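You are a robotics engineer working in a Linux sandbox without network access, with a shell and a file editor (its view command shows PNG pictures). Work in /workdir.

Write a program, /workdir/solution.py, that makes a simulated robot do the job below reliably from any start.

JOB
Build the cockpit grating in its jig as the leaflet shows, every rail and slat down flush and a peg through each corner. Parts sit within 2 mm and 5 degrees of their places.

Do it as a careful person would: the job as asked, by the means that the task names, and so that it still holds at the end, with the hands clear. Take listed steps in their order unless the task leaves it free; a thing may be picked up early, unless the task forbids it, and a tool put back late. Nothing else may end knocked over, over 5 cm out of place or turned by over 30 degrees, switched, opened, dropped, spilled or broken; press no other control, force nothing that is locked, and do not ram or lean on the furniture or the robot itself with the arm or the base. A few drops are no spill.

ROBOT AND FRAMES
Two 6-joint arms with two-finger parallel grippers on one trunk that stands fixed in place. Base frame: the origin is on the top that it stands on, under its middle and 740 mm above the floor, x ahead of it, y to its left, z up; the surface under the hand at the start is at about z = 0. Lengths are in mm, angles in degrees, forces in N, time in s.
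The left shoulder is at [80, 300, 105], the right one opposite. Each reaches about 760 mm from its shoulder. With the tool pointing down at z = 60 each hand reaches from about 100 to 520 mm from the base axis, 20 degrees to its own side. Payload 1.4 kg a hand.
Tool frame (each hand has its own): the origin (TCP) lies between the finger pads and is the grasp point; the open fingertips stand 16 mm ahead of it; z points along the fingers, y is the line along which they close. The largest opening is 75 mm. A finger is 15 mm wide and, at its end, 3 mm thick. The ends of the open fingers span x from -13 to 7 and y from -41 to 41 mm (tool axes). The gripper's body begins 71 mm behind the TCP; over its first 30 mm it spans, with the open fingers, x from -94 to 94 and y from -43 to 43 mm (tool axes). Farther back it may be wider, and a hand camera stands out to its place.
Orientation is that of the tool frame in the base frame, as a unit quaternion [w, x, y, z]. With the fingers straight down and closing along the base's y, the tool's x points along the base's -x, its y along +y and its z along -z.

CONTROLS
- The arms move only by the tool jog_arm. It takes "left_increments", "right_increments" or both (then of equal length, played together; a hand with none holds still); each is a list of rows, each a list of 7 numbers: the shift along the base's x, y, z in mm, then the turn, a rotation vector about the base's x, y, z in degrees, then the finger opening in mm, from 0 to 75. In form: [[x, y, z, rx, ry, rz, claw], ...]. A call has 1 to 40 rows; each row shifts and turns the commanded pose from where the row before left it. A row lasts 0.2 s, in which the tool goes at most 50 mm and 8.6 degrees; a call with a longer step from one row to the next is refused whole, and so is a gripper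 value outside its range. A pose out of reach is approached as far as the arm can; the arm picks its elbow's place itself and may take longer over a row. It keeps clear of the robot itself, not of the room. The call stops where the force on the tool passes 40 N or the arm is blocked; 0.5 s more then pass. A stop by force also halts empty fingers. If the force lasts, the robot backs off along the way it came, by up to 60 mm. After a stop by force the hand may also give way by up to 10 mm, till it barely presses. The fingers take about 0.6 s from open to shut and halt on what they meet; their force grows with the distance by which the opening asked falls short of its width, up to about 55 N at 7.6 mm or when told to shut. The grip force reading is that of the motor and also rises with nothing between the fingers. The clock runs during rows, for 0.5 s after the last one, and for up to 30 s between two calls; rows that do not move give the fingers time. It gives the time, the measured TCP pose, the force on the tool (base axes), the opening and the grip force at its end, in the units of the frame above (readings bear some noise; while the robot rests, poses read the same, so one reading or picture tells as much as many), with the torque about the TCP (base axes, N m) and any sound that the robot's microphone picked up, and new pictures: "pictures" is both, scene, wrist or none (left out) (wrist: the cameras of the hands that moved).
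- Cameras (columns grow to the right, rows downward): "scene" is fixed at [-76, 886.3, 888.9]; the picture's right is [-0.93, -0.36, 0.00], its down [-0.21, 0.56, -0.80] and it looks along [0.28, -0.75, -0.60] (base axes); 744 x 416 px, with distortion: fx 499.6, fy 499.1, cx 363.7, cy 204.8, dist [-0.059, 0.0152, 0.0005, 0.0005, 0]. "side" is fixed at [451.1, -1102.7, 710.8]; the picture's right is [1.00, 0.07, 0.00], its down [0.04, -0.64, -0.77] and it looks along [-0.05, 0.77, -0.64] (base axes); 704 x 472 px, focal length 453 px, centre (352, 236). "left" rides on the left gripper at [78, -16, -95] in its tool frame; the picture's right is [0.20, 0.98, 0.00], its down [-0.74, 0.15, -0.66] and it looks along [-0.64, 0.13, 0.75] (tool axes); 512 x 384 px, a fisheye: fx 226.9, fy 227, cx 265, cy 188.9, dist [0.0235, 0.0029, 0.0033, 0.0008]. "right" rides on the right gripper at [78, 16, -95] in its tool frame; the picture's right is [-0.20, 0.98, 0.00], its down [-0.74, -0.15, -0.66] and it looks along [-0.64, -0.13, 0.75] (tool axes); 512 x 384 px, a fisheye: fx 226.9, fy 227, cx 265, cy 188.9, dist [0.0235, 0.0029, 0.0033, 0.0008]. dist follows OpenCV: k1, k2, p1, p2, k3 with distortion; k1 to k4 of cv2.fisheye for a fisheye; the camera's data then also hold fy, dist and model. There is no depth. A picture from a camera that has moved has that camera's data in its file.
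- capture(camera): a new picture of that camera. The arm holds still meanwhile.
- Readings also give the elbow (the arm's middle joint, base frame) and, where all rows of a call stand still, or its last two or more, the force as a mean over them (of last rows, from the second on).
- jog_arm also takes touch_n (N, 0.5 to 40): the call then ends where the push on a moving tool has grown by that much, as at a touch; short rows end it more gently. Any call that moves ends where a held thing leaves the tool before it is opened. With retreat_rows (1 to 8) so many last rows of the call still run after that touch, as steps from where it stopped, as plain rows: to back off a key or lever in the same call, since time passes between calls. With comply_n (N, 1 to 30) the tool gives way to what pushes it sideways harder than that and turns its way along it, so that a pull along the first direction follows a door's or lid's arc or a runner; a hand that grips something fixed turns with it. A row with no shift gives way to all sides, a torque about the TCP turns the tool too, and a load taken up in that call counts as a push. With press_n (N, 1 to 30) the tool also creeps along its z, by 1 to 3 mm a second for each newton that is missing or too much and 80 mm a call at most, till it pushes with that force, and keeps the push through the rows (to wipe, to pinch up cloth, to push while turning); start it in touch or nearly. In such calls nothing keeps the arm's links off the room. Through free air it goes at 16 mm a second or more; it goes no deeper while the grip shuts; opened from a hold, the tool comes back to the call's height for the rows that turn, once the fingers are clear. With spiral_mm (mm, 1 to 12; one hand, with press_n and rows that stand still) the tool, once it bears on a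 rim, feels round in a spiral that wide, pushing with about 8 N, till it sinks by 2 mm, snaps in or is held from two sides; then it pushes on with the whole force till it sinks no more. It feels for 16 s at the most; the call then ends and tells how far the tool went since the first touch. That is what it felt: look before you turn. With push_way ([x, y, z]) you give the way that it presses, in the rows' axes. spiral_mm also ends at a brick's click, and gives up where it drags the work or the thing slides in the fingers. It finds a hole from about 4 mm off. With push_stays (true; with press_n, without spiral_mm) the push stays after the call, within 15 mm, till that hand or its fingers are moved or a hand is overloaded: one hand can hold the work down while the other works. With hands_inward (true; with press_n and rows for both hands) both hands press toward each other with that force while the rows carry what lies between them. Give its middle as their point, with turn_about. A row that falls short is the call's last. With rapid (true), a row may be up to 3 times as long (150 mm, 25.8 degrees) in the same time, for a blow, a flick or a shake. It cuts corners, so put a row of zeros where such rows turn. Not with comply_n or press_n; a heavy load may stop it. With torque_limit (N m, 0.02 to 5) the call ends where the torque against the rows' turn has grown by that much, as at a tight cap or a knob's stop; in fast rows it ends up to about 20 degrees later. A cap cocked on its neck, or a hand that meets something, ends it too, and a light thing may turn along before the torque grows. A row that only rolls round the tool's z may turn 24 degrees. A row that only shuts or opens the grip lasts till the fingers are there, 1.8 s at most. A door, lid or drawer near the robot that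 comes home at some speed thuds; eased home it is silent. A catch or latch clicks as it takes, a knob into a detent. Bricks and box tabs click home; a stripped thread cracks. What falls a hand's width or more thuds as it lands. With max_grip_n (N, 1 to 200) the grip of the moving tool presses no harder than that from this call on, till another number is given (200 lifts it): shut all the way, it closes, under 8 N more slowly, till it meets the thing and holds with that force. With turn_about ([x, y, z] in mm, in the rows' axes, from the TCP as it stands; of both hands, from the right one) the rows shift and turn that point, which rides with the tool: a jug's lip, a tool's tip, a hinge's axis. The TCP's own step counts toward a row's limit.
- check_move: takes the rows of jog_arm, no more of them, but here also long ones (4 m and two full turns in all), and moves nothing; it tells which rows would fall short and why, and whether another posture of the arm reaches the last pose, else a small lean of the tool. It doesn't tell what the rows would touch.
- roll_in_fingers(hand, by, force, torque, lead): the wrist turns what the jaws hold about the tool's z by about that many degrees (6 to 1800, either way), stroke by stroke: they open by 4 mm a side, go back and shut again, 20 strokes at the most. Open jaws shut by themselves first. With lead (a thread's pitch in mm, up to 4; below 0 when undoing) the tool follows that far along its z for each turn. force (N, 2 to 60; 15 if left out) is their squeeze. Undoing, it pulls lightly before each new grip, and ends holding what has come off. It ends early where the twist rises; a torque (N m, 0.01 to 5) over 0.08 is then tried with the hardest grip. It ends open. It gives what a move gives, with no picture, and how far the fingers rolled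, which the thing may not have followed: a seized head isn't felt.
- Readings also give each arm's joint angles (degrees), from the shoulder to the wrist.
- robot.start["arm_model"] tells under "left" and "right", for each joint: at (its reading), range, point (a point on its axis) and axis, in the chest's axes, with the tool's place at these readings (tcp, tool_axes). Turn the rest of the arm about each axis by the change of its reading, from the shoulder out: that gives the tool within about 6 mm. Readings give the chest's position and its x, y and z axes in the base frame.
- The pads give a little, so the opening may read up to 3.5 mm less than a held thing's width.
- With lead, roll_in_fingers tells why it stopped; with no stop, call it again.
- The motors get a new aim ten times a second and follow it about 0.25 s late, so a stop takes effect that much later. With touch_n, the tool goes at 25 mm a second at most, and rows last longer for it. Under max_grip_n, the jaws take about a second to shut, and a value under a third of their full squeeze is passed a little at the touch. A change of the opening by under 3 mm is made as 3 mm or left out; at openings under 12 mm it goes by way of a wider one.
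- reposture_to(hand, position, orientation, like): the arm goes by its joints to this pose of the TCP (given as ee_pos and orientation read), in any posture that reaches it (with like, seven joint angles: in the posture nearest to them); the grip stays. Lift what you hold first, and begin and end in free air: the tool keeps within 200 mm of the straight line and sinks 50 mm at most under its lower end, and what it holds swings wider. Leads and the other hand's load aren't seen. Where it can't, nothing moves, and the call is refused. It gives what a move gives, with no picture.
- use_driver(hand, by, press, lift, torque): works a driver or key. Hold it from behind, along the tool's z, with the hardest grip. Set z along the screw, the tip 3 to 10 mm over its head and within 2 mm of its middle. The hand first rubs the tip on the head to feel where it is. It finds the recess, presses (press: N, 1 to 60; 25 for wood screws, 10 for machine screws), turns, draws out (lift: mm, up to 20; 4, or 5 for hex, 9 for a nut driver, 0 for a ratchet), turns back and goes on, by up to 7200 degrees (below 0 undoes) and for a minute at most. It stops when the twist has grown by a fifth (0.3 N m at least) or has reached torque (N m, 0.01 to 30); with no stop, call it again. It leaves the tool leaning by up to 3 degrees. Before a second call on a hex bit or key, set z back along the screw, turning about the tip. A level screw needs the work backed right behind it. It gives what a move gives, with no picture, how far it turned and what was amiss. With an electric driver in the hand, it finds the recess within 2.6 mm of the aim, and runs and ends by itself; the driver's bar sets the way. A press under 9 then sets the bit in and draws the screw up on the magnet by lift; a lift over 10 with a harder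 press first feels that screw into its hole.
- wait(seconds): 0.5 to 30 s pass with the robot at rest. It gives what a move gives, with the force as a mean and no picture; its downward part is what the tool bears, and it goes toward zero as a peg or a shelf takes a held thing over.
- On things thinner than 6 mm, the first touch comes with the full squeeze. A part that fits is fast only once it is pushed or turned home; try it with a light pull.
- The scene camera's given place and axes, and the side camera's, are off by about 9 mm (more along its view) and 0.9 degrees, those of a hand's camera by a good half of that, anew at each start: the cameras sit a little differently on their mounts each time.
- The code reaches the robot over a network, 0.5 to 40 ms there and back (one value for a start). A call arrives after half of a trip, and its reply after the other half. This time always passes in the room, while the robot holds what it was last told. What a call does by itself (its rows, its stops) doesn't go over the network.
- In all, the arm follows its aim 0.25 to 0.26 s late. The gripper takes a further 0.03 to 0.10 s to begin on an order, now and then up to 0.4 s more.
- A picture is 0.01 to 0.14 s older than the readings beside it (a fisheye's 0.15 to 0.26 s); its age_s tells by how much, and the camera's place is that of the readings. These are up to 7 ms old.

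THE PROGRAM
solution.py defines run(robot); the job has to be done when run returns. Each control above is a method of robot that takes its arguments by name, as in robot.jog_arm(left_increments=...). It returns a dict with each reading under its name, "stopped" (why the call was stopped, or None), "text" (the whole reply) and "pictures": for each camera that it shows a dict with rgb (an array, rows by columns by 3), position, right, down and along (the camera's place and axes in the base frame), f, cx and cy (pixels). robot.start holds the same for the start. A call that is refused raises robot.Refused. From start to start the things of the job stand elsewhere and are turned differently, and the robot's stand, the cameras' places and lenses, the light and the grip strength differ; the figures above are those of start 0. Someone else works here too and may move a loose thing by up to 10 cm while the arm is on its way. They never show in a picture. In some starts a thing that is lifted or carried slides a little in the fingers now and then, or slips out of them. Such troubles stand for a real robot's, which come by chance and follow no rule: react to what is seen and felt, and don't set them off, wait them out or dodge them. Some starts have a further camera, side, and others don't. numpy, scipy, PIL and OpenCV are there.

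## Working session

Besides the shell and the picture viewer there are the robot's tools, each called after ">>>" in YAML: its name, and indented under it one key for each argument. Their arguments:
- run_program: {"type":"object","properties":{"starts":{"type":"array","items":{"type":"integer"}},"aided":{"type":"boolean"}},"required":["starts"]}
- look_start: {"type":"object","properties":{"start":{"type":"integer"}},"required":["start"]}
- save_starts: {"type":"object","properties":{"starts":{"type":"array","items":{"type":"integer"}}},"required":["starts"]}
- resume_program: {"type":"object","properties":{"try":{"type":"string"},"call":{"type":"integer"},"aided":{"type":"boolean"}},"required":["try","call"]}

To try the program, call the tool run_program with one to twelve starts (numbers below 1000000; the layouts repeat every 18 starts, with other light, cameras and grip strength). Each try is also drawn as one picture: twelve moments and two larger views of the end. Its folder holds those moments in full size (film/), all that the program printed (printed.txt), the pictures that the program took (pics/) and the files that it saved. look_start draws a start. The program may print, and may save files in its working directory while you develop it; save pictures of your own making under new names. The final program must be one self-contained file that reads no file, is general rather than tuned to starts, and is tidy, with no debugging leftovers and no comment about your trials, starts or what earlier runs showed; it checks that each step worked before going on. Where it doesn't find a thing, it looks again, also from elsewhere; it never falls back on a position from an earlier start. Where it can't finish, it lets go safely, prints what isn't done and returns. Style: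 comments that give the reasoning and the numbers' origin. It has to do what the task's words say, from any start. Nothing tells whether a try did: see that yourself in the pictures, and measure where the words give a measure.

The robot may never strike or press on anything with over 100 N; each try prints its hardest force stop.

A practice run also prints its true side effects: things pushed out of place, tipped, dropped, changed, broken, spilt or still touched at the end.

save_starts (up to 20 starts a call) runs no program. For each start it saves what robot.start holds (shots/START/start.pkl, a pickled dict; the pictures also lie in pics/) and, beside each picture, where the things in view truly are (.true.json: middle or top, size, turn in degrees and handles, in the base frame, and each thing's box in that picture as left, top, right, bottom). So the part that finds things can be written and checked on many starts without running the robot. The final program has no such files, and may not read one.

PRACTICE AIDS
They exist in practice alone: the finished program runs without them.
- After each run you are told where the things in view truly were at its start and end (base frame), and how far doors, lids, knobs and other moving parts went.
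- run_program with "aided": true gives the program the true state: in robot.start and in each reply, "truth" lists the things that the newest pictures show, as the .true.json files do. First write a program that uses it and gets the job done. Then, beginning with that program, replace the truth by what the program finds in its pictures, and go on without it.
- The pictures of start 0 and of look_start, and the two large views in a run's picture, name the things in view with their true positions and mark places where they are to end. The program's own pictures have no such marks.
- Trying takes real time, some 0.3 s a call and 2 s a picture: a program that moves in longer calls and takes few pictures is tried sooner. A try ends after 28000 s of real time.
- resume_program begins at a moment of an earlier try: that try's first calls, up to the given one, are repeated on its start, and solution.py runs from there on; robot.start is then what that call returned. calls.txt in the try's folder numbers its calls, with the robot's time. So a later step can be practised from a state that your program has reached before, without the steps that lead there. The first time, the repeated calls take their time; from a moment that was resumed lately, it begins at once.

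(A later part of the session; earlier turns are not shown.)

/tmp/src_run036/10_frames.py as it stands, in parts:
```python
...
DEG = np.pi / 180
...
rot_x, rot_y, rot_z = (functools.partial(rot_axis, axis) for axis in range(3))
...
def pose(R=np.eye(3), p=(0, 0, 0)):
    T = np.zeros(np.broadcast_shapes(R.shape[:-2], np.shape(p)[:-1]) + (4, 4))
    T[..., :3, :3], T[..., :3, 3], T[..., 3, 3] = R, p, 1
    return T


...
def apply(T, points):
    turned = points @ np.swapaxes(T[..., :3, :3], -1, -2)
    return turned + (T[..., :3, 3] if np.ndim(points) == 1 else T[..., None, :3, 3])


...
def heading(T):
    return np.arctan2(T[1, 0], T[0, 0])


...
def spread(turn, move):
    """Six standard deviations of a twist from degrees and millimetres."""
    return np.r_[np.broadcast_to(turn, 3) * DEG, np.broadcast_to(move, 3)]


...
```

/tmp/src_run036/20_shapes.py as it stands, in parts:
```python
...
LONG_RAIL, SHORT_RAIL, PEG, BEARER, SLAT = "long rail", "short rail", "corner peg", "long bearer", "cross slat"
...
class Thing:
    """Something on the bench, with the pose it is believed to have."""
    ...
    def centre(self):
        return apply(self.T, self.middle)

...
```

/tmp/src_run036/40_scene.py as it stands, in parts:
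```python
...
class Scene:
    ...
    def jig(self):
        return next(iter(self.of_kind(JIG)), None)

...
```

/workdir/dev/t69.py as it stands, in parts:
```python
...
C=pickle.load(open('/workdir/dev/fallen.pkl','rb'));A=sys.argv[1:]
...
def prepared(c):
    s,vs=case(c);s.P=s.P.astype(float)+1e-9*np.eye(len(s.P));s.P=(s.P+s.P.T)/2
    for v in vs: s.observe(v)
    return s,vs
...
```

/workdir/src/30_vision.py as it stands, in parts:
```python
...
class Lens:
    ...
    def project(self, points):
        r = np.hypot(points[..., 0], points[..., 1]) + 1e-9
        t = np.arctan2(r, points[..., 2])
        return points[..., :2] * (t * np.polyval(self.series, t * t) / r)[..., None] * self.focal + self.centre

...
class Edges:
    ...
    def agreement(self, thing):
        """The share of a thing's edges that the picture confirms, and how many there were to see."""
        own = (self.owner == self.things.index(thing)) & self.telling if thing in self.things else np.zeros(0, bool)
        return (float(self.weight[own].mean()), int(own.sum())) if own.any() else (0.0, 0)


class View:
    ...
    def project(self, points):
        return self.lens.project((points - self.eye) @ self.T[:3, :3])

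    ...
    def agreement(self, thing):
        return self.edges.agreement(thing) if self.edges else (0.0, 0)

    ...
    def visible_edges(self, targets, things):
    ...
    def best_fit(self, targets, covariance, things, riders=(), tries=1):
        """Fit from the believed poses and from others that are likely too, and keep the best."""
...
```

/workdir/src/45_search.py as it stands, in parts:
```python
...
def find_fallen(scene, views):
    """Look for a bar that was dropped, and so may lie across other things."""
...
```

```bash
cd /workdir && cat src/10_frames.py src/20_shapes.py
```

```text
"""Build the cockpit grating in its jig.

The leaflet's order is kept: two long rails, two short rails, four corner pegs,
three long bearers, five cross slats.

Lengths are in mm, angles in radians unless multiplied by DEG. A pose is a 4x4
matrix; a twist is (rotation vector, shift) about a stated centre. Most helpers
also take whole stacks of poses, with NaN for what is out of reach.
"""
import collections
import contextlib
import functools
import itertools
import re

import cv2
import numpy as np
from numpy.lib.stride_tricks import sliding_window_view
from scipy.linalg import block_diag
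from scipy.ndimage import gaussian_filter1d

DEG = np.pi / 180
HANDS = ("left", "right")


# ---------------------------------------------------------------- frames

def rot_axis(axis, angle):
    i, j = (axis + 1) % 3, (axis + 2) % 3
    R = np.zeros(np.shape(angle) + (3, 3))
    R[..., axis, axis] = 1
    R[..., i, i] = R[..., j, j] = np.cos(angle)
    R[..., j, i] = np.sin(angle)
    R[..., i, j] = -R[..., j, i]
    return R


rot_x, rot_y, rot_z = (functools.partial(rot_axis, axis) for axis in range(3))


def rot_about(vector):
    return cv2.Rodrigues(np.array(vector, float))[0]


def rot_vector(R):
    w = np.array([R[2, 1] - R[1, 2], R[0, 2] - R[2, 0], R[1, 0] - R[0, 1]]) / 2
    s, c = np.linalg.norm(w), (np.trace(R) - 1) / 2
    if s < 1e-4:
        return w if c > 0 else cv2.Rodrigues(np.ascontiguousarray(R))[0].ravel()
    return w * np.arctan2(s, c) / s


def pose(R=np.eye(3), p=(0, 0, 0)):
    T = np.zeros(np.broadcast_shapes(R.shape[:-2], np.shape(p)[:-1]) + (4, 4))
    T[..., :3, :3], T[..., :3, 3], T[..., 3, 3] = R, p, 1
    return T


def shift(x=0.0, y=0.0, z=0.0):
    return pose(p=np.stack(np.broadcast_arrays(x, y, z), -1))


def inverse(T):
    R = np.swapaxes(T[..., :3, :3], -1, -2)
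    return pose(R, -(R @ T[..., :3, 3:])[..., 0])


def apply(T, points):
    turned = points @ np.swapaxes(T[..., :3, :3], -1, -2)
    return turned + (T[..., :3, 3] if np.ndim(points) == 1 else T[..., None, :3, 3])


def unit(v):
    return v / (np.linalg.norm(v, axis=-1, keepdims=True) + 1e-12)


def heading(T):
    return np.arctan2(T[1, 0], T[0, 0])


def motion(twist, centre):
    """The rigid motion that a twist about this centre stands for."""
    R = rot_about(twist[:3])
    return pose(R, centre - R @ centre + twist[3:])


def twist_between(T0, T1, centre):
    E = T1 @ inverse(T0)
    return np.r_[rot_vector(E[:3, :3]), apply(E, centre) - centre]


def blend(T0, T1, share):
    """A pose on the straight way from T0 to T1."""
    return motion(twist_between(T0, T1, T0[:3, 3]) * share, T0[:3, 3]) @ T0


def spread(turn, move):
    """Six standard deviations of a twist from degrees and millimetres."""
    return np.r_[np.broadcast_to(turn, 3) * DEG, np.broadcast_to(move, 3)]


# ---------------------------------------------------------------- the arms' build
# Link sizes are those of robot.start["arm_model"]. Joints here are: base turn,
# shoulder, elbow, wrist pitch, wrist lean, roll; all zero with the upper arm
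# upright and the tool pointing down.

DOWN = np.diag([-1.0, 1.0, -1.0])
ARM_BASE = {"left": np.array([60.0, 300, 105]), "right": np.array([60.0, -300, 105])}
READ_SIGN = {"left": np.array([-1, 1, 1, 1, 1, 1]), "right": np.array([1, 1, 1, 1, -1, -1])}
SHOULDER, UPPER_ARM, FOREARM, WRIST = 20.0, 264.0, (245.0, 60.0), 74.05
TOOL = pose(DOWN, (-44.0, 0, -166.25))
# The elbow is straight at -76 degrees; close to that the arm's joints no longer follow from the tool's pose.
JOINT_MIN = np.array([-148, -88, -63, -178, -88, -118]) * DEG
JOINT_MAX = np.array([148, 118, 85, -2, 88, 118]) * DEG


def links(hand, q):
    """The frames of the six links and of the tool."""
    q = np.moveaxis(q, -1, 0)
    steps = (pose(rot_z(q[0]), ARM_BASE[hand]), pose(rot_y(q[1]), (SHOULDER, 0, 0)),
             pose(rot_y(q[2]), (0, 0, UPPER_ARM)), pose(rot_y(q[3]), (FOREARM[0], 0, FOREARM[1])),
             pose(rot_x(q[4]), (0, 0, -WRIST)), pose(rot_z(q[5])), TOOL)
    return list(itertools.accumulate(steps, np.matmul))


def forward(hand, q):
    return links(hand, q)[-1]


def solve_joints(hand, T):
    """Joint angles for a tool pose, with the elbow up."""
    flange = T @ inverse(TOOL)
    wx, wy, wz = np.moveaxis(flange[..., :3, 3] - ARM_BASE[hand], -1, 0)
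    turn = np.arctan2(wy, wx)
    M = rot_z(-turn) @ flange[..., :3, :3]
    pitch = np.arctan2(M[..., 0, 2], M[..., 2, 2])
    x = np.hypot(wx, wy) - SHOULDER + WRIST * np.sin(pitch)
    z = wz + WRIST * np.cos(pitch)
    fore = np.hypot(*FOREARM)
    c = (x * x + z * z - UPPER_ARM ** 2 - fore ** 2) / (2 * UPPER_ARM * fore)
    bend = np.arccos(np.where(np.abs(c) < 1, c, np.nan))
    shoulder = np.arctan2(x, z) - np.arctan2(fore * np.sin(bend), UPPER_ARM + fore * c)
    elbow = bend - np.arctan2(*FOREARM)
    return np.stack([turn, shoulder, elbow, pitch - shoulder - elbow,
                     -np.arcsin(np.clip(M[..., 1, 2], -1, 1)), np.arctan2(M[..., 1, 0], M[..., 1, 1])], -1)


def joint_room(q):
    """How far the joint nearest to a limit is from it."""
    return np.nan_to_num(np.minimum(q - JOINT_MIN, JOINT_MAX - q).min(-1), nan=-1.0)


def read_pose(reply, hand):
    w, *v = unit(np.array(reply[hand + "_orientation"], float))
    return pose(rot_about(unit(np.array(v)) * 2 * np.arctan2(np.linalg.norm(v), w)),
                reply[hand + "_ee_pos"])


def read_joints(reply, hand):
    """Joint readings are rounded to 0.1 degree, so they are refined by the finer position reading."""
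    q = (np.delete(reply[hand + "_joint angles"], 2) - [0, 0, 90, 90, 90, 0]) * READ_SIGN[hand] * DEG
    T = forward(hand, q)
    J = np.array([twist_between(T, forward(hand, q + 1e-4 * e), T[:3, 3]) for e in np.eye(6)]).T / 1e-4
    weight = 1 / spread(0.06, 0.1) ** 2
    miss = twist_between(T, read_pose(reply, hand), T[:3, 3])
    return q + np.linalg.solve((J.T * weight) @ J + np.eye(6) / (0.04 * DEG) ** 2, J.T @ (weight * miss))


def nominal_mount(hand):
    """The hand camera in the tool frame, as the task gives it."""
    s = 1 if hand == "right" else -1
    u, _, v = np.linalg.svd([[-0.203 * s, -0.738, -0.643], [0.979, -0.153 * s, -0.133 * s], [0, -0.657, 0.754]])
    return pose(u @ v, (78, 16 * s, -94.4))


class Calibration:
    """Where an arm's tool and camera truly are, given its joint readings.

    The unknowns are joint offsets, the base's tilt and shift, the camera's mount,
    the joints' sag under gravity and their backlash. They differ at each start
    and are learnt from the pictures. USUAL is what this kind of arm measures on
    average (sag in degrees a N m), and SPREAD how far one may be from that.
    """
    OFFSET, TILT, SHIFT, MOUNT, SAG, BACKLASH = (slice(0, 6), slice(6, 8), slice(8, 11), slice(11, 17),
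                                                 slice(17, 21), slice(21, 27))
    SPREAD = np.r_[np.array([1.5, 1.5, 1.5, 3, 2, 2]) * DEG, [0.7 * DEG] * 2, [12] * 3, spread(0.6, 6),
                   np.array([0.05, 0.1, 0.4, 0.4]) * DEG, [0.06 * DEG] * 6]
    USUAL = np.r_[np.zeros(17), 0.04, -0.05, 0.75, 0.75, -0.16, [-0.06] * 5] * DEG
    # Rough masses (kg) and centres of the links after the base, and each one's joint axis.
    MASSES = ((1.5, (0, 0, 130), 1), (1.0, (122, 0, 54), 1), (0.5, (0, 0, -57), 1), (1.1, (0, 0, -55), 0))
    MEAN_TORQUE = np.array([8.0, 5.0, 0, 0])

    def __init__(self, hand):
        self.hand = hand
        self.values = self.USUAL.copy()
        self.nominal = nominal_mount(hand)

    def gravity_torque(self, q):
        frames = links(self.hand, q)[1:5]
        torque, mass, moment = [], 0, 0
        for T, (m, centre, axis) in zip(frames[::-1], self.MASSES[::-1]):
            mass, moment = mass + m, moment + m * apply(T, centre)
            lever = moment - mass * T[..., :3, 3]
            torque.insert(0, 9.81e-3 * (lever[..., 0] * T[..., 1, axis] - lever[..., 1] * T[..., 0, axis]))
        return np.stack(torque, -1) - self.MEAN_TORQUE

    def base(self, v):
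        return motion(np.r_[v[self.TILT], 0, v[self.SHIFT]], ARM_BASE[self.hand])

    def joint_error(self, q, way, v):
        error = np.zeros(np.shape(q)) + v[self.OFFSET] + v[self.BACKLASH] * way
        error[..., 1:5] += v[self.SAG] * self.gravity_torque(q)
        return error

    def tool(self, q, way=0.0, values=None):
        """`way` is the sense, -1 to 1, in which each joint moved last."""
        v = self.values if values is None else values
        return self.base(v) @ forward(self.hand, q + self.joint_error(q, way, v))

    def mount(self, values=None):
        v = self.values if values is None else values
        return motion(v[self.MOUNT], self.nominal[:3, 3]) @ self.nominal

    def camera(self, q, way, values=None):
        return self.tool(q, way, values) @ self.mount(values)

    def camera_slopes(self, q, way):
        """How the camera's twist changes with each unknown."""
        T = self.camera(q, way)
        steps = self.SPREAD * 1e-3
        return np.array([twist_between(T, self.camera(q, way, self.values + step), T[:3, 3])
                         for step in np.diag(steps)]).T / steps

    def spare(self, q):
        """As `joint_room`; the limits hold both for the readings and for the true angles."""
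        return np.minimum(joint_room(q), joint_room(q + self.values[self.OFFSET]))

    def joints(self, T, way=0.0):
        """The readings at which the tool truly is at T."""
        q = solve_joints(self.hand, inverse(self.base(self.values)) @ T)
        return q - self.joint_error(q, way, self.values)
# ---------------------------------------------------------------- the things' shapes
# The parts' outer sizes are the kit's; notches, holes and the jig were measured in
# close pictures. A bar lies along its x with its underside at z = 0.

LONG_RAIL, SHORT_RAIL, PEG, BEARER, SLAT = "long rail", "short rail", "corner peg", "long bearer", "cross slat"
JIG, RACK, LEAFLET = "jig", "peg rack", "leaflet"
BARS = (LONG_RAIL, SHORT_RAIL, BEARER, SLAT)
PITCH = 42.0
BOARD_TOP, STOP_TOP, BAR_HEIGHT = 12.2, 18.6, 20.0
PEG_RADIUS, PEG_LENGTH = 5.85, 34.0
BEVEL = 0.7
RACK_HOLES, RACK_FLOOR = (-67.5, -22.5, 22.5, 67.5), 6.0
LEAFLET_LEAN = pose(rot_y(30 * DEG), (0, 0, 4))
KIT = {LONG_RAIL: 2, SHORT_RAIL: 2, PEG: 4, BEARER: 3, SLAT: 5, RACK: 1, LEAFLET: 1}

BENCH, TEAK, BOARD, RED, PALE, STEEL, PAPER = range(7)
# Each material's colour on a face that looks up, and the shade of that face, of the
# four upright ones and of a bore's wall.
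TOP_COLOURS = np.array([[105, 120, 145], [152, 104, 74], [182, 156, 124], [156, 100, 92], [200, 178, 145],
                        [95, 90, 85], [175, 172, 168]], float)
SHADES = np.array([1, 0.47, 0.47, 0.47, 0.47, 0.33])
PALETTE = (TOP_COLOURS[:, None] * SHADES[:, None]).reshape(-1, 3)
GLOSS = np.tile([1, 2.3, 2.3, 2.3, 2.3, 1], len(TOP_COLOURS))[:, None]


class Blocks:
    """A shape made of boxes (x0, x1, y0, y1, z0, z1, material), with bores and screw heads."""

    def __init__(self, boxes, bores=(), screws=()):
        boxes = np.array(boxes, float)
        self.los = np.minimum(boxes[:, 0:6:2], boxes[:, 1:6:2])
        self.his = np.maximum(boxes[:, 0:6:2], boxes[:, 1:6:2])
        self.lo, self.hi = self.los.min(0), self.his.max(0)
        self.materials = boxes[:, 6].astype(int)
        self.bores, self.screws = bores, screws
        rows = list(self.straight_edges())
        for x, y, radius, _, top in (*bores, *screws):
            for a in np.linspace(0, 2 * np.pi, 14 if radius > 5 else 6, endpoint=False):
                out = np.array([np.cos(a), np.sin(a), 0])
                rows.append(np.r_[[x, y, top] + radius * out, -out[1], out[0], 0, 0, 0, 1, 0, 0, 0, 1])
        rows = np.array(rows)
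        self.points, self.tangents, self.faces = rows[:, :3], rows[:, 3:6], rows[:, 6:12].reshape(-1, 2, 3)
        self.convex = rows[:, 12] > 0

    def straight_edges(self):
        """Points on the union's edges: where one or three of four neighbouring cells are solid."""
        grid = [np.unique(np.r_[self.los[:, a], self.his[:, a]].round(4)) for a in range(3)]
        cells = np.stack(np.meshgrid(*[(g[1:] + g[:-1]) / 2 for g in grid], indexing="ij"), -1)[..., None, :]
        solid = np.pad(((cells > self.los) & (cells < self.his)).all(-1).any(-1), 1)
        e = np.eye(3)
        for a, b, c in ((0, 1, 2), (1, 2, 0), (2, 0, 1)):
            for j, k in itertools.product(range(len(grid[b])), range(len(grid[c]))):
                around = solid.transpose(a, b, c)[1:-1, j:j + 2, k:k + 2].reshape(-1, 4)
                count = around.sum(1)
                code = np.where(count == 1, around.argmax(1), np.where(count == 3, 4 + around.argmin(1), -1))
                cuts = np.r_[0, np.flatnonzero(np.diff(code)) + 1, len(code)]
                for first, last in zip(cuts, cuts[1:]):
                    if code[first] < 0:
                        continue
                    convex, corner = code[first] < 4, code[first] % 4
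                    normals = np.r_[e[b] * (1 - corner // 2 * 2), e[c] * (1 - corner % 2 * 2)] * (1 if convex else -1)
                    start, length = grid[a][first], grid[a][last] - grid[a][first]
                    n, clear = max(1, round(length / (6 if length > 100 else 3.5))), min(1.2, length / 4)
                    for u in start + clear + (np.arange(n) + 0.5) * (length - 2 * clear) / n:
                        yield np.r_[e[a] * u + e[b] * grid[b][j] + e[c] * grid[c][k], e[a], normals, convex]

    def edges(self, eye):
        """Edge points that face the eye, their tangents, and how far the bevel sets their outline back."""
        sight = unit(eye - self.points)
        facing = np.einsum("nfi,ni->nf", self.faces, sight)
        seen = np.where(self.convex, (facing > 0).any(1), (facing > 0).all(1))
        across = unit(np.cross(sight, self.tangents))
        reach = np.einsum("nfi,ni->nf", self.faces, across)
        outline = self.convex & (reach.prod(1) > 0)
        setback = -BEVEL * (outline * np.sign(reach[:, 0]) * np.abs(reach).min(1))[:, None] * across
        return self.points[seen], self.tangents[seen], setback[seen]

    def cast(self, eye, rays):
        """The rays that hit: their index, distance, the face's normal and its material."""
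        slope = 1 / np.where(np.abs(rays) < 1e-9, 1e-9, rays)
        a, b = (self.lo - eye) * slope, (self.hi - eye) * slope
        hit = np.flatnonzero(np.maximum(np.minimum(a, b).max(1), 0) < np.maximum(a, b).min(1))
        a, b = (self.los - eye) * slope[hit, None], (self.his - eye) * slope[hit, None]
        near = np.minimum(a, b)
        depth = near.max(2)
        depth[(depth > np.maximum(a, b).min(2)) | (depth < 0)] = np.inf
        row = np.flatnonzero(np.isfinite(depth).any(1))
        box = depth[row].argmin(1)
        hit, depth, axis = hit[row], depth[row, box], near[row, box].argmax(1)
        rays, material = rays[hit], self.materials[box]
        normal = -np.eye(3)[axis] * np.sign(rays)
        at, keep = eye + rays * depth[:, None], np.ones(len(hit), bool)
        for x, y, radius, bottom, top in self.bores:
            inside = (axis == 2) & (np.hypot(at[:, 0] - x, at[:, 1] - y) < radius)
            normal[inside] = 0
            out = at[inside] + rays[inside] * (top - bottom) / np.abs(rays[inside, 2:])
            keep[inside] = np.hypot(out[:, 0] - x, out[:, 1] - y) > radius
        for x, y, radius, _, _ in self.screws:
            material[(axis == 2) & (np.hypot(at[:, 0] - x, at[:, 1] - y) < radius)] = STEEL
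        return hit[keep], depth[keep], normal[keep], material[keep]

    def distance(self, points):
        """Signed distance of points from the shape."""
        out = np.maximum(self.los - points[:, None], points[:, None] - self.his)
        return (np.linalg.norm(np.maximum(out, 0), axis=2) + np.minimum(out.max(2), 0)).min(1)

    def skin(self):
        """Points that stand for the shape in tests for room."""
        return self.points[self.convex][::3]


class Dowel:
    """A peg, along z from its foot."""
    lo = np.array([-PEG_RADIUS, -PEG_RADIUS, 0])
    hi = np.array([PEG_RADIUS, PEG_RADIUS, PEG_LENGTH])

    @staticmethod
    def ring(angles):
        return np.stack([np.cos(angles), np.sin(angles), 0 * angles], 1)

    def edges(self, eye):
        toward = np.arctan2(eye[1], eye[0])
        half = np.arccos(min(1, PEG_RADIUS / (np.hypot(eye[0], eye[1]) + 1e-6)))
        angles = np.arange(16) * np.pi / 8
        out, along = self.ring(toward + angles), self.ring(toward + angles + np.pi / 2)
        points, tangents, setback = [], [], []
        for z, sense in ((0, -1), (PEG_LENGTH, 1)):
            rim = out * PEG_RADIUS + [0, 0, z]
            across = unit(np.cross(eye - rim, along))
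            a, b = (across * out).sum(1), across[:, 2] * sense
            seen = (np.cos(angles) > np.cos(half)) | ((eye[2] - z) * sense > 0)
            points.append(rim[seen])
            tangents.append(along[seen])
            setback.append((-BEVEL * ((a * b > 0) * np.sign(a) * np.minimum(abs(a), abs(b)))[:, None] * across)[seen])
        heights = np.outer(np.arange(2, PEG_LENGTH - 1, 2.0), [0, 0, 1])
        for side in self.ring(toward + np.array([-half, half])):
            points.append(side * PEG_RADIUS + heights)
            tangents.append(0 * heights + [0, 0, 1])
            setback.append(0 * heights)
        return np.concatenate(points), np.concatenate(tangents), np.concatenate(setback)

    def cast(self, eye, rays):
        a, b = rays[:, 0] ** 2 + rays[:, 1] ** 2 + 1e-12, rays[:, :2] @ eye[:2]
        root = b * b - a * (eye[:2] @ eye[:2] - PEG_RADIUS ** 2)
        hit = np.flatnonzero(root > 0)
        rays, a, b, root = rays[hit], a[hit], b[hit], np.sqrt(root[hit])
        rise = np.where(np.abs(rays[:, 2]) < 1e-9, 1e-9, rays[:, 2])
        caps = np.sort([-eye[2] / rise, (PEG_LENGTH - eye[2]) / rise], axis=0)
        wall = (-b - root) / a
        depth = np.maximum(caps[0], wall)
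        keep = (depth < np.minimum(caps[1], (root - b) / a)) & (depth > 0)
        normal = np.where((caps[0] > wall)[:, None], np.outer(-np.sign(rise), [0, 0, 1]),
                          (eye + rays * depth[:, None]) * [1, 1, 0] / PEG_RADIUS)
        return hit[keep], depth[keep], normal[keep], np.full(keep.sum(), PALE)

    def distance(self, points):
        out = np.stack([np.hypot(points[:, 0], points[:, 1]) - PEG_RADIUS,
                        np.abs(points[:, 2] - PEG_LENGTH / 2) - PEG_LENGTH / 2], 1)
        return np.linalg.norm(np.maximum(out, 0), axis=1) + np.minimum(out.max(1), 0)

    def skin(self):
        ring = self.ring(np.arange(8) * np.pi / 4) * PEG_RADIUS
        return np.concatenate([ring + [0, 0, z] for z in np.linspace(0, PEG_LENGTH, 5)])


def teeth(half_length, notches):
    """The spans of wood that notches 20.5 mm wide leave standing along a bar."""
    ends = [-half_length, *(PITCH * (k - (notches - 1) / 2) + s * 10.25 for k in range(notches) for s in (-1, 1)),
            half_length]
    return list(zip(ends[::2], ends[1::2]))


def make_shapes():
    corners = list(itertools.product((-1, 1), repeat=2))
    jig = [(-162.2, 162.2, -120.2, 120.2, 0, BOARD_TOP, BOARD)]
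    for a, b in corners:
        for x0, x1, y0, y1 in ((148.4, 160, 58, 118.4), (99.9, 148.4, 106.6, 118.4), (99.9, 113.9, 59.55, 73.5)):
            jig.append((a * x0, a * x1, b * y0, b * y1, BOARD_TOP, STOP_TOP, RED))
    # Both kinds of rail have their pockets on their +y side.
    return {
        JIG: Blocks(jig, screws=[(a * 42, b * 63, 3.55, BOARD_TOP, BOARD_TOP) for a, b in corners]),
        LONG_RAIL: Blocks([(-148, 148, -16, 16, 0, 10, TEAK), (-115.75, 115.75, -16, 3.8, 10, 20, TEAK)]
                          + [(a, b, 3.8, 16, 10, 20, TEAK) for a, b in teeth(115.75, 5)],
                          bores=[(x, 0, 6.0, 0, 10) for x in (-132, 132)]),
        SHORT_RAIL: Blocks([(-73.8, 73.8, -16, 16, 0, 10, TEAK), (-106, 106, -16, 3.8, 10, 20, TEAK)]
                           + [(a, b, 3.8, 16, 10, 20, TEAK) for a, b in teeth(106, 3)],
                           bores=[(x, 0, 6.0, 10, 20) for x in (-90, 90)]),
        BEARER: Blocks([(-115.75, 115.75, -10, 10, 0, 10, TEAK)]
                       + [(a, b, -10, 10, 10, 20, TEAK) for a, b in teeth(128, 5)]),
        SLAT: Blocks([(-86, 86, -10, 10, 10, 20, TEAK)] + [(a, b, -10, 10, 0, 10, TEAK) for a, b in teeth(73.8, 3)]),
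        PEG: Dowel(),
        RACK: Blocks([(-100, 100, -15, 15, 0, 20, PALE)], bores=[(x, 0, 6.5, 0, 20) for x in RACK_HOLES]),
        LEAFLET: Blocks([(0, 2, -210, 210, 0, 297, PAPER)]),
    }


SHAPES = make_shapes()

# A finger's cross-sections in the tool frame, from tip to root: z, x from, x to, thickness.
FINGER = np.array([[19.5, 2, 6, 2.4], [12, -7, 7, 4], [0, -19, 7, 7], [-20, -39, 7, 14], [-40, -65, 7, 25],
                   [-56, -100, 7, 31]])
# The point of a fingertip that a picture shows as its apex; y counts outward from the pad.
FINGER_APEX = np.array([4.0, 1.2, 19.0])
# Where the shut fingers touch a flat top.
TIP = np.array([4.0, 0, 18.3])


class Thing:
    """Something on the bench, with the pose it is believed to have."""

    def __init__(self, kind, T):
        self.kind, self.shape, self.T = kind, SHAPES[kind], T
        self.box = box_corners(self.shape.lo, self.shape.hi)
        self.middle = self.box.mean(0)
        self.radius = np.linalg.norm(self.shape.hi - self.middle)
        self.seat = None

    @property
    def centre(self):
        return apply(self.T, self.middle)

    @property
    def corners(self):
        return apply(self.T, self.box)

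    def distance(self, points):
        return self.shape.distance(apply(inverse(self.T), points))


def box_corners(lo, hi):
    return np.array(list(itertools.product(*zip(lo, hi))))


def resting_poses(kind):
    """The ways in which a thing can lie on level ground with its middle over the origin, upright first."""
    shape = SHAPES[kind]
    if kind == PEG:
        turns = [np.eye(3), rot_y(np.pi / 2)]
    elif kind in BARS:
        ends = (0, np.pi) if kind in (LONG_RAIL, SHORT_RAIL) else (0,)
        turns = [rot_z(end) @ rot_x(k * np.pi / 2) for k in range(4) for end in ends]
    else:
        turns = [np.eye(3)]
    boxes = [box_corners(shape.lo, shape.hi) @ R.T for R in turns]
    return [pose(R, -np.r_[box.mean(0)[:2], box[:, 2].min()]) for R, box in zip(turns, boxes)]
```

```bash
cd /workdir && cat > dev/t70.py <<'EOF'
import sys
_a=sys.argv[1:];sys.argv=['x','0/1']
exec(open('/workdir/dev/t69.py').read())
i=int(_a[0]);c=C[i];s,vs=prepared(c)
TR=[];_cc=confirm
def confirm(scene,views,thing,doubt):
    T0=thing.T.copy();sh=_cc(scene,views,thing,doubt);TR.append((sh,thing,T0));return sh
find_fallen(s,vs)
for k,(sh,t,T0) in enumerate(TR):
    print(k,'%.2f'%sh,apply(T0,t.middle).round(),'h%d'%(heading(T0)/DEG),'->',t.centre.round(),'h%d'%(heading(t.T)/DEG),'up',t.T[:3,2].round(2))
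best=max(TR,key=lambda r:r[0])[1]
ims=[]
for v in vs:
    im=v.rgb[:,:,::-1].copy();im=cv2.resize(im,None,fx=3,fy=3,interpolation=cv2.INTER_CUBIC)
    u=v.project(best.centre)*3;x,y=np.clip(u,[300,250],[1536-300,1152-250]).astype(int)
    a=im[y-250:y+250,x-300:x+300].copy()
    e=v.visible_edges([best],s.things+[best])
    for p in e.uv: cv2.circle(im,(int(p[0]*3+1),int(p[1]*3+1)),1,(0,255,0),-1)
    ims.append(np.vstack([a,im[y-250:y+250,x-300:x+300]]))
cv2.imwrite('/tmp/a.png',np.hstack(ims))
EOF
python dev/t70.py 29
```

```text
0 0.52 [ 458. -234.   10.] h96 -> [ 457. -233.   12.] h97 up [0.04 0.01 1.  ]
1 0.28 [ 458. -234.   10.] h96 -> [ 457. -234.   13.] h97 up [ 0.99  0.13 -0.07]
2 0.23 [ 458. -234.   10.] h96 -> [ 458. -233.   13.] h97 up [ 0.03  0.02 -1.  ]
3 0.23 [ 458. -234.   10.] h96 -> [ 458. -230.   10.] h96 up [-0.99 -0.12  0.02]
4 0.46 [ 458. -218.   10.] h96 -> [ 455. -218.   12.] h97 up [ 0.04 -0.    1.  ]
5 0.26 [ 458. -218.   10.] h96 -> [ 455. -218.   15.] h97 up [ 0.99  0.13 -0.05]
6 0.20 [ 458. -218.   10.] h96 -> [ 456. -216.   10.] h97 up [ 0.03  0.01 -1.  ]
7 0.29 [ 458. -218.   10.] h96 -> [ 455. -217.   12.] h97 up [-0.99 -0.13  0.02]
8 0.51 [ 454. -226.   42.] h96 -> [ 454. -224.   40.] h95 up [0.03 0.01 1.  ]
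9 0.31 [ 454. -226.   42.] h96 -> [ 454. -222.   40.] h95 up [ 0.99  0.1  -0.02]
10 0.38 [ 454. -226.   42.] h96 -> [ 454. -223.   42.] h95 up [ 0.08  0.01 -1.  ]
11 0.30 [ 454. -226.   42.] h96 -> [ 455. -223.   40.] h95 up [-0.99 -0.1  -0.08]
12 0.44 [ 458. -250.   10.] h96 -> [ 458. -250.   13.] h97 up [0.07 0.01 1.  ]
13 0.29 [ 458. -250.   10.] h96 -> [ 460. -250.   12.] h95 up [ 0.99  0.1  -0.07]
14 0.33 [ 458. -250.   10.] h96 -> [ 462. -249.   10.] h95 up [ 0.07  0.02 -1.  ]
15 0.24 [ 458. -250.   10.] h96 -> [ 460. -246.   14.] h96 up [-0.99 -0.12 -0.02]
16 0.45 [ 454. -210.   42.] h96 -> [ 452. -209.   44.] h95 up [ 0.01 -0.05  1.  ]
17 0.21 [ 454. -210.   42.] h96 -> [ 452. -210.   42.] h95 up [1.  0.1 0. ]
18 0.28 [ 454. -210.   42.] h96 -> [ 453. -210.   43.] h95 up [ 0.09  0.02 -1.  ]
19 0.23 [ 454. -210.   42.] h96 -> [ 454. -210.   39.] h96 up [-0.99 -0.11 -0.08]
20 0.61 [ 462. -266.   10.] h96 -> [ 461. -268.   12.] h96 up [ 0.09 -0.02  1.  ]
21 0.33 [ 462. -266.   10.] h96 -> [ 460. -266.   13.] h97 up [ 0.99  0.13 -0.08]
22 0.37 [ 462. -266.   10.] h96 -> [ 461. -266.   12.] h98 up [-0. -0. -1.]
23 0.34 [ 462. -266.   10.] h96 -> [ 462. -260.    8.] h96 up [-0.99 -0.12 -0.06]
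```

View /tmp/a.png

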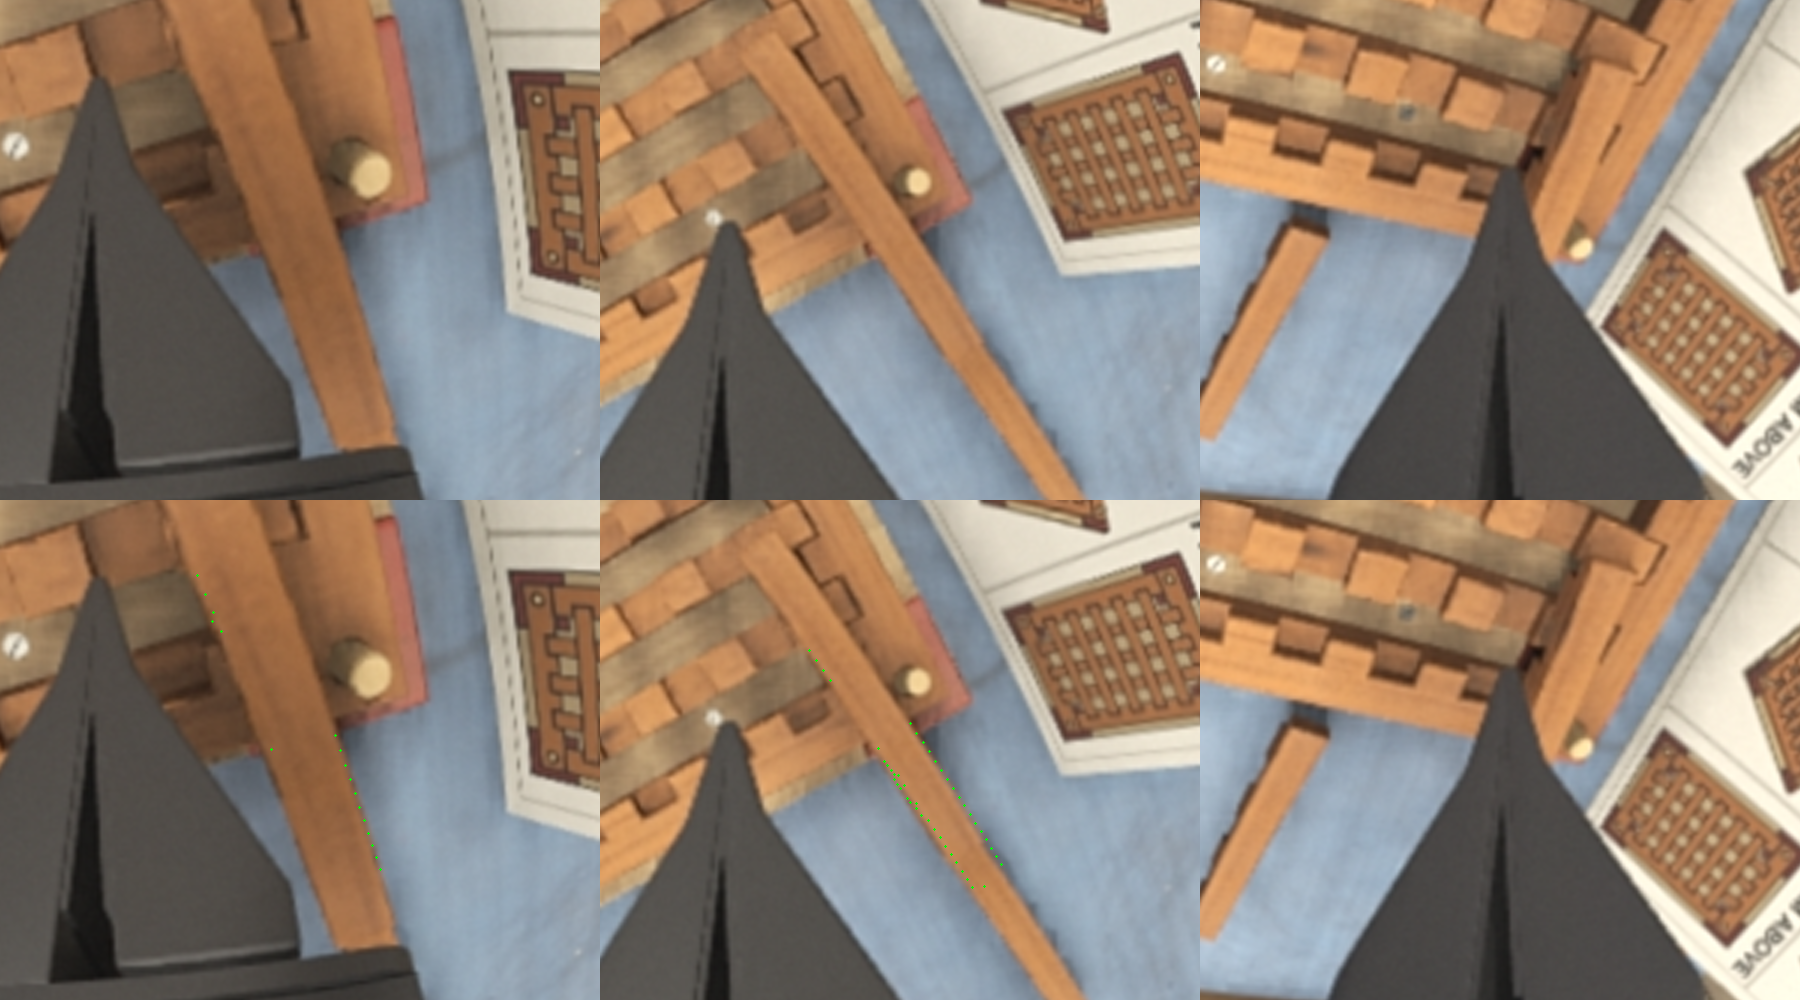

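```bash
cd /workdir && cat > dev/t71.py <<'EOF'
import sys
_a=sys.argv[1:];sys.argv=['x','0/1']
exec(open('/workdir/dev/t69.py').read())
c=C[29];s,vs=prepared(c)
print([ (t.kind,t.centre.round()) for t in s.things if t.kind==SLAT], s.jig.centre.round(), heading(s.jig.T)/DEG)
rows=[]
for y in (-250,-242,-234,-226,-218,-210):
    t=Thing(SLAT,pose(rot_z(95.5*DEG),(454-(y+226)*0.1,y,32)))
    sh=confirm(s,vs,t,spread([3,3,2.5],3.5));print(y,'%.2f'%sh,t.centre.round(1),t.T[:3,2].round(2))
    rows.append((sh,t))
best=max(rows,key=lambda r:r[0])[1]
ims=[]
for v in vs:
    im=v.rgb[:,:,::-1].copy();im=cv2.resize(im,None,fx=3,fy=3,interpolation=cv2.INTER_CUBIC)
    u=v.project(best.centre)*3;x,y=np.clip(u,[300,330],[1536-300,1152-330]).astype(int)
    T=v.T;e=v.best_fit([best],np.diag(np.r_[spread(.1,.7),spread(.1,.2)]**2),s.things+[best]);v.T=T
    print(e.agreement(best))
    for p,w,tl in zip(e.uv,e.weight,e.telling): cv2.circle(im,(int(p[0]*3+1),int(p[1]*3+1)),2,(0,255,0) if w>.3 else (0,0,255) if tl else (255,0,0),-1)
    ims.append(im[y-330:y+330,x-300:x+300])
cv2.imwrite('/tmp/a.png',np.hstack(ims))
EOF
python dev/t71.py
```

```text
[('cross slat', array([ 475., -387.,   10.])), ('cross slat', array([ 691., -444.,   10.])), ('cross slat', array([ 345., -357.,   10.])), ('cross slat', array([ 261., -142.,   22.]))] [ 345. -143.    9.] -0.40922258840973746
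-250 0.49 [ 457.  -251.4   40.3] [-0.01 -0.02  1.  ]
-242 0.52 [ 456.2 -242.6   40.3] [-0.02 -0.02  1.  ]
-234 0.62 [ 454.9 -230.7   40.7] [-0.01 -0.    1.  ]
-226 0.52 [ 454.  -223.6   40.4] [0.02 0.02 1.  ]
-218 0.54 [ 453.8 -221.6   39.8] [0.03 0.01 1.  ]
-210 0.48 [ 452.  -210.7   42.9] [ 0.03 -0.06  1.  ]
(0.6610754088970929, 35)
(0.6747173999196346, 75)
(0.5170313048341609, 45)
```

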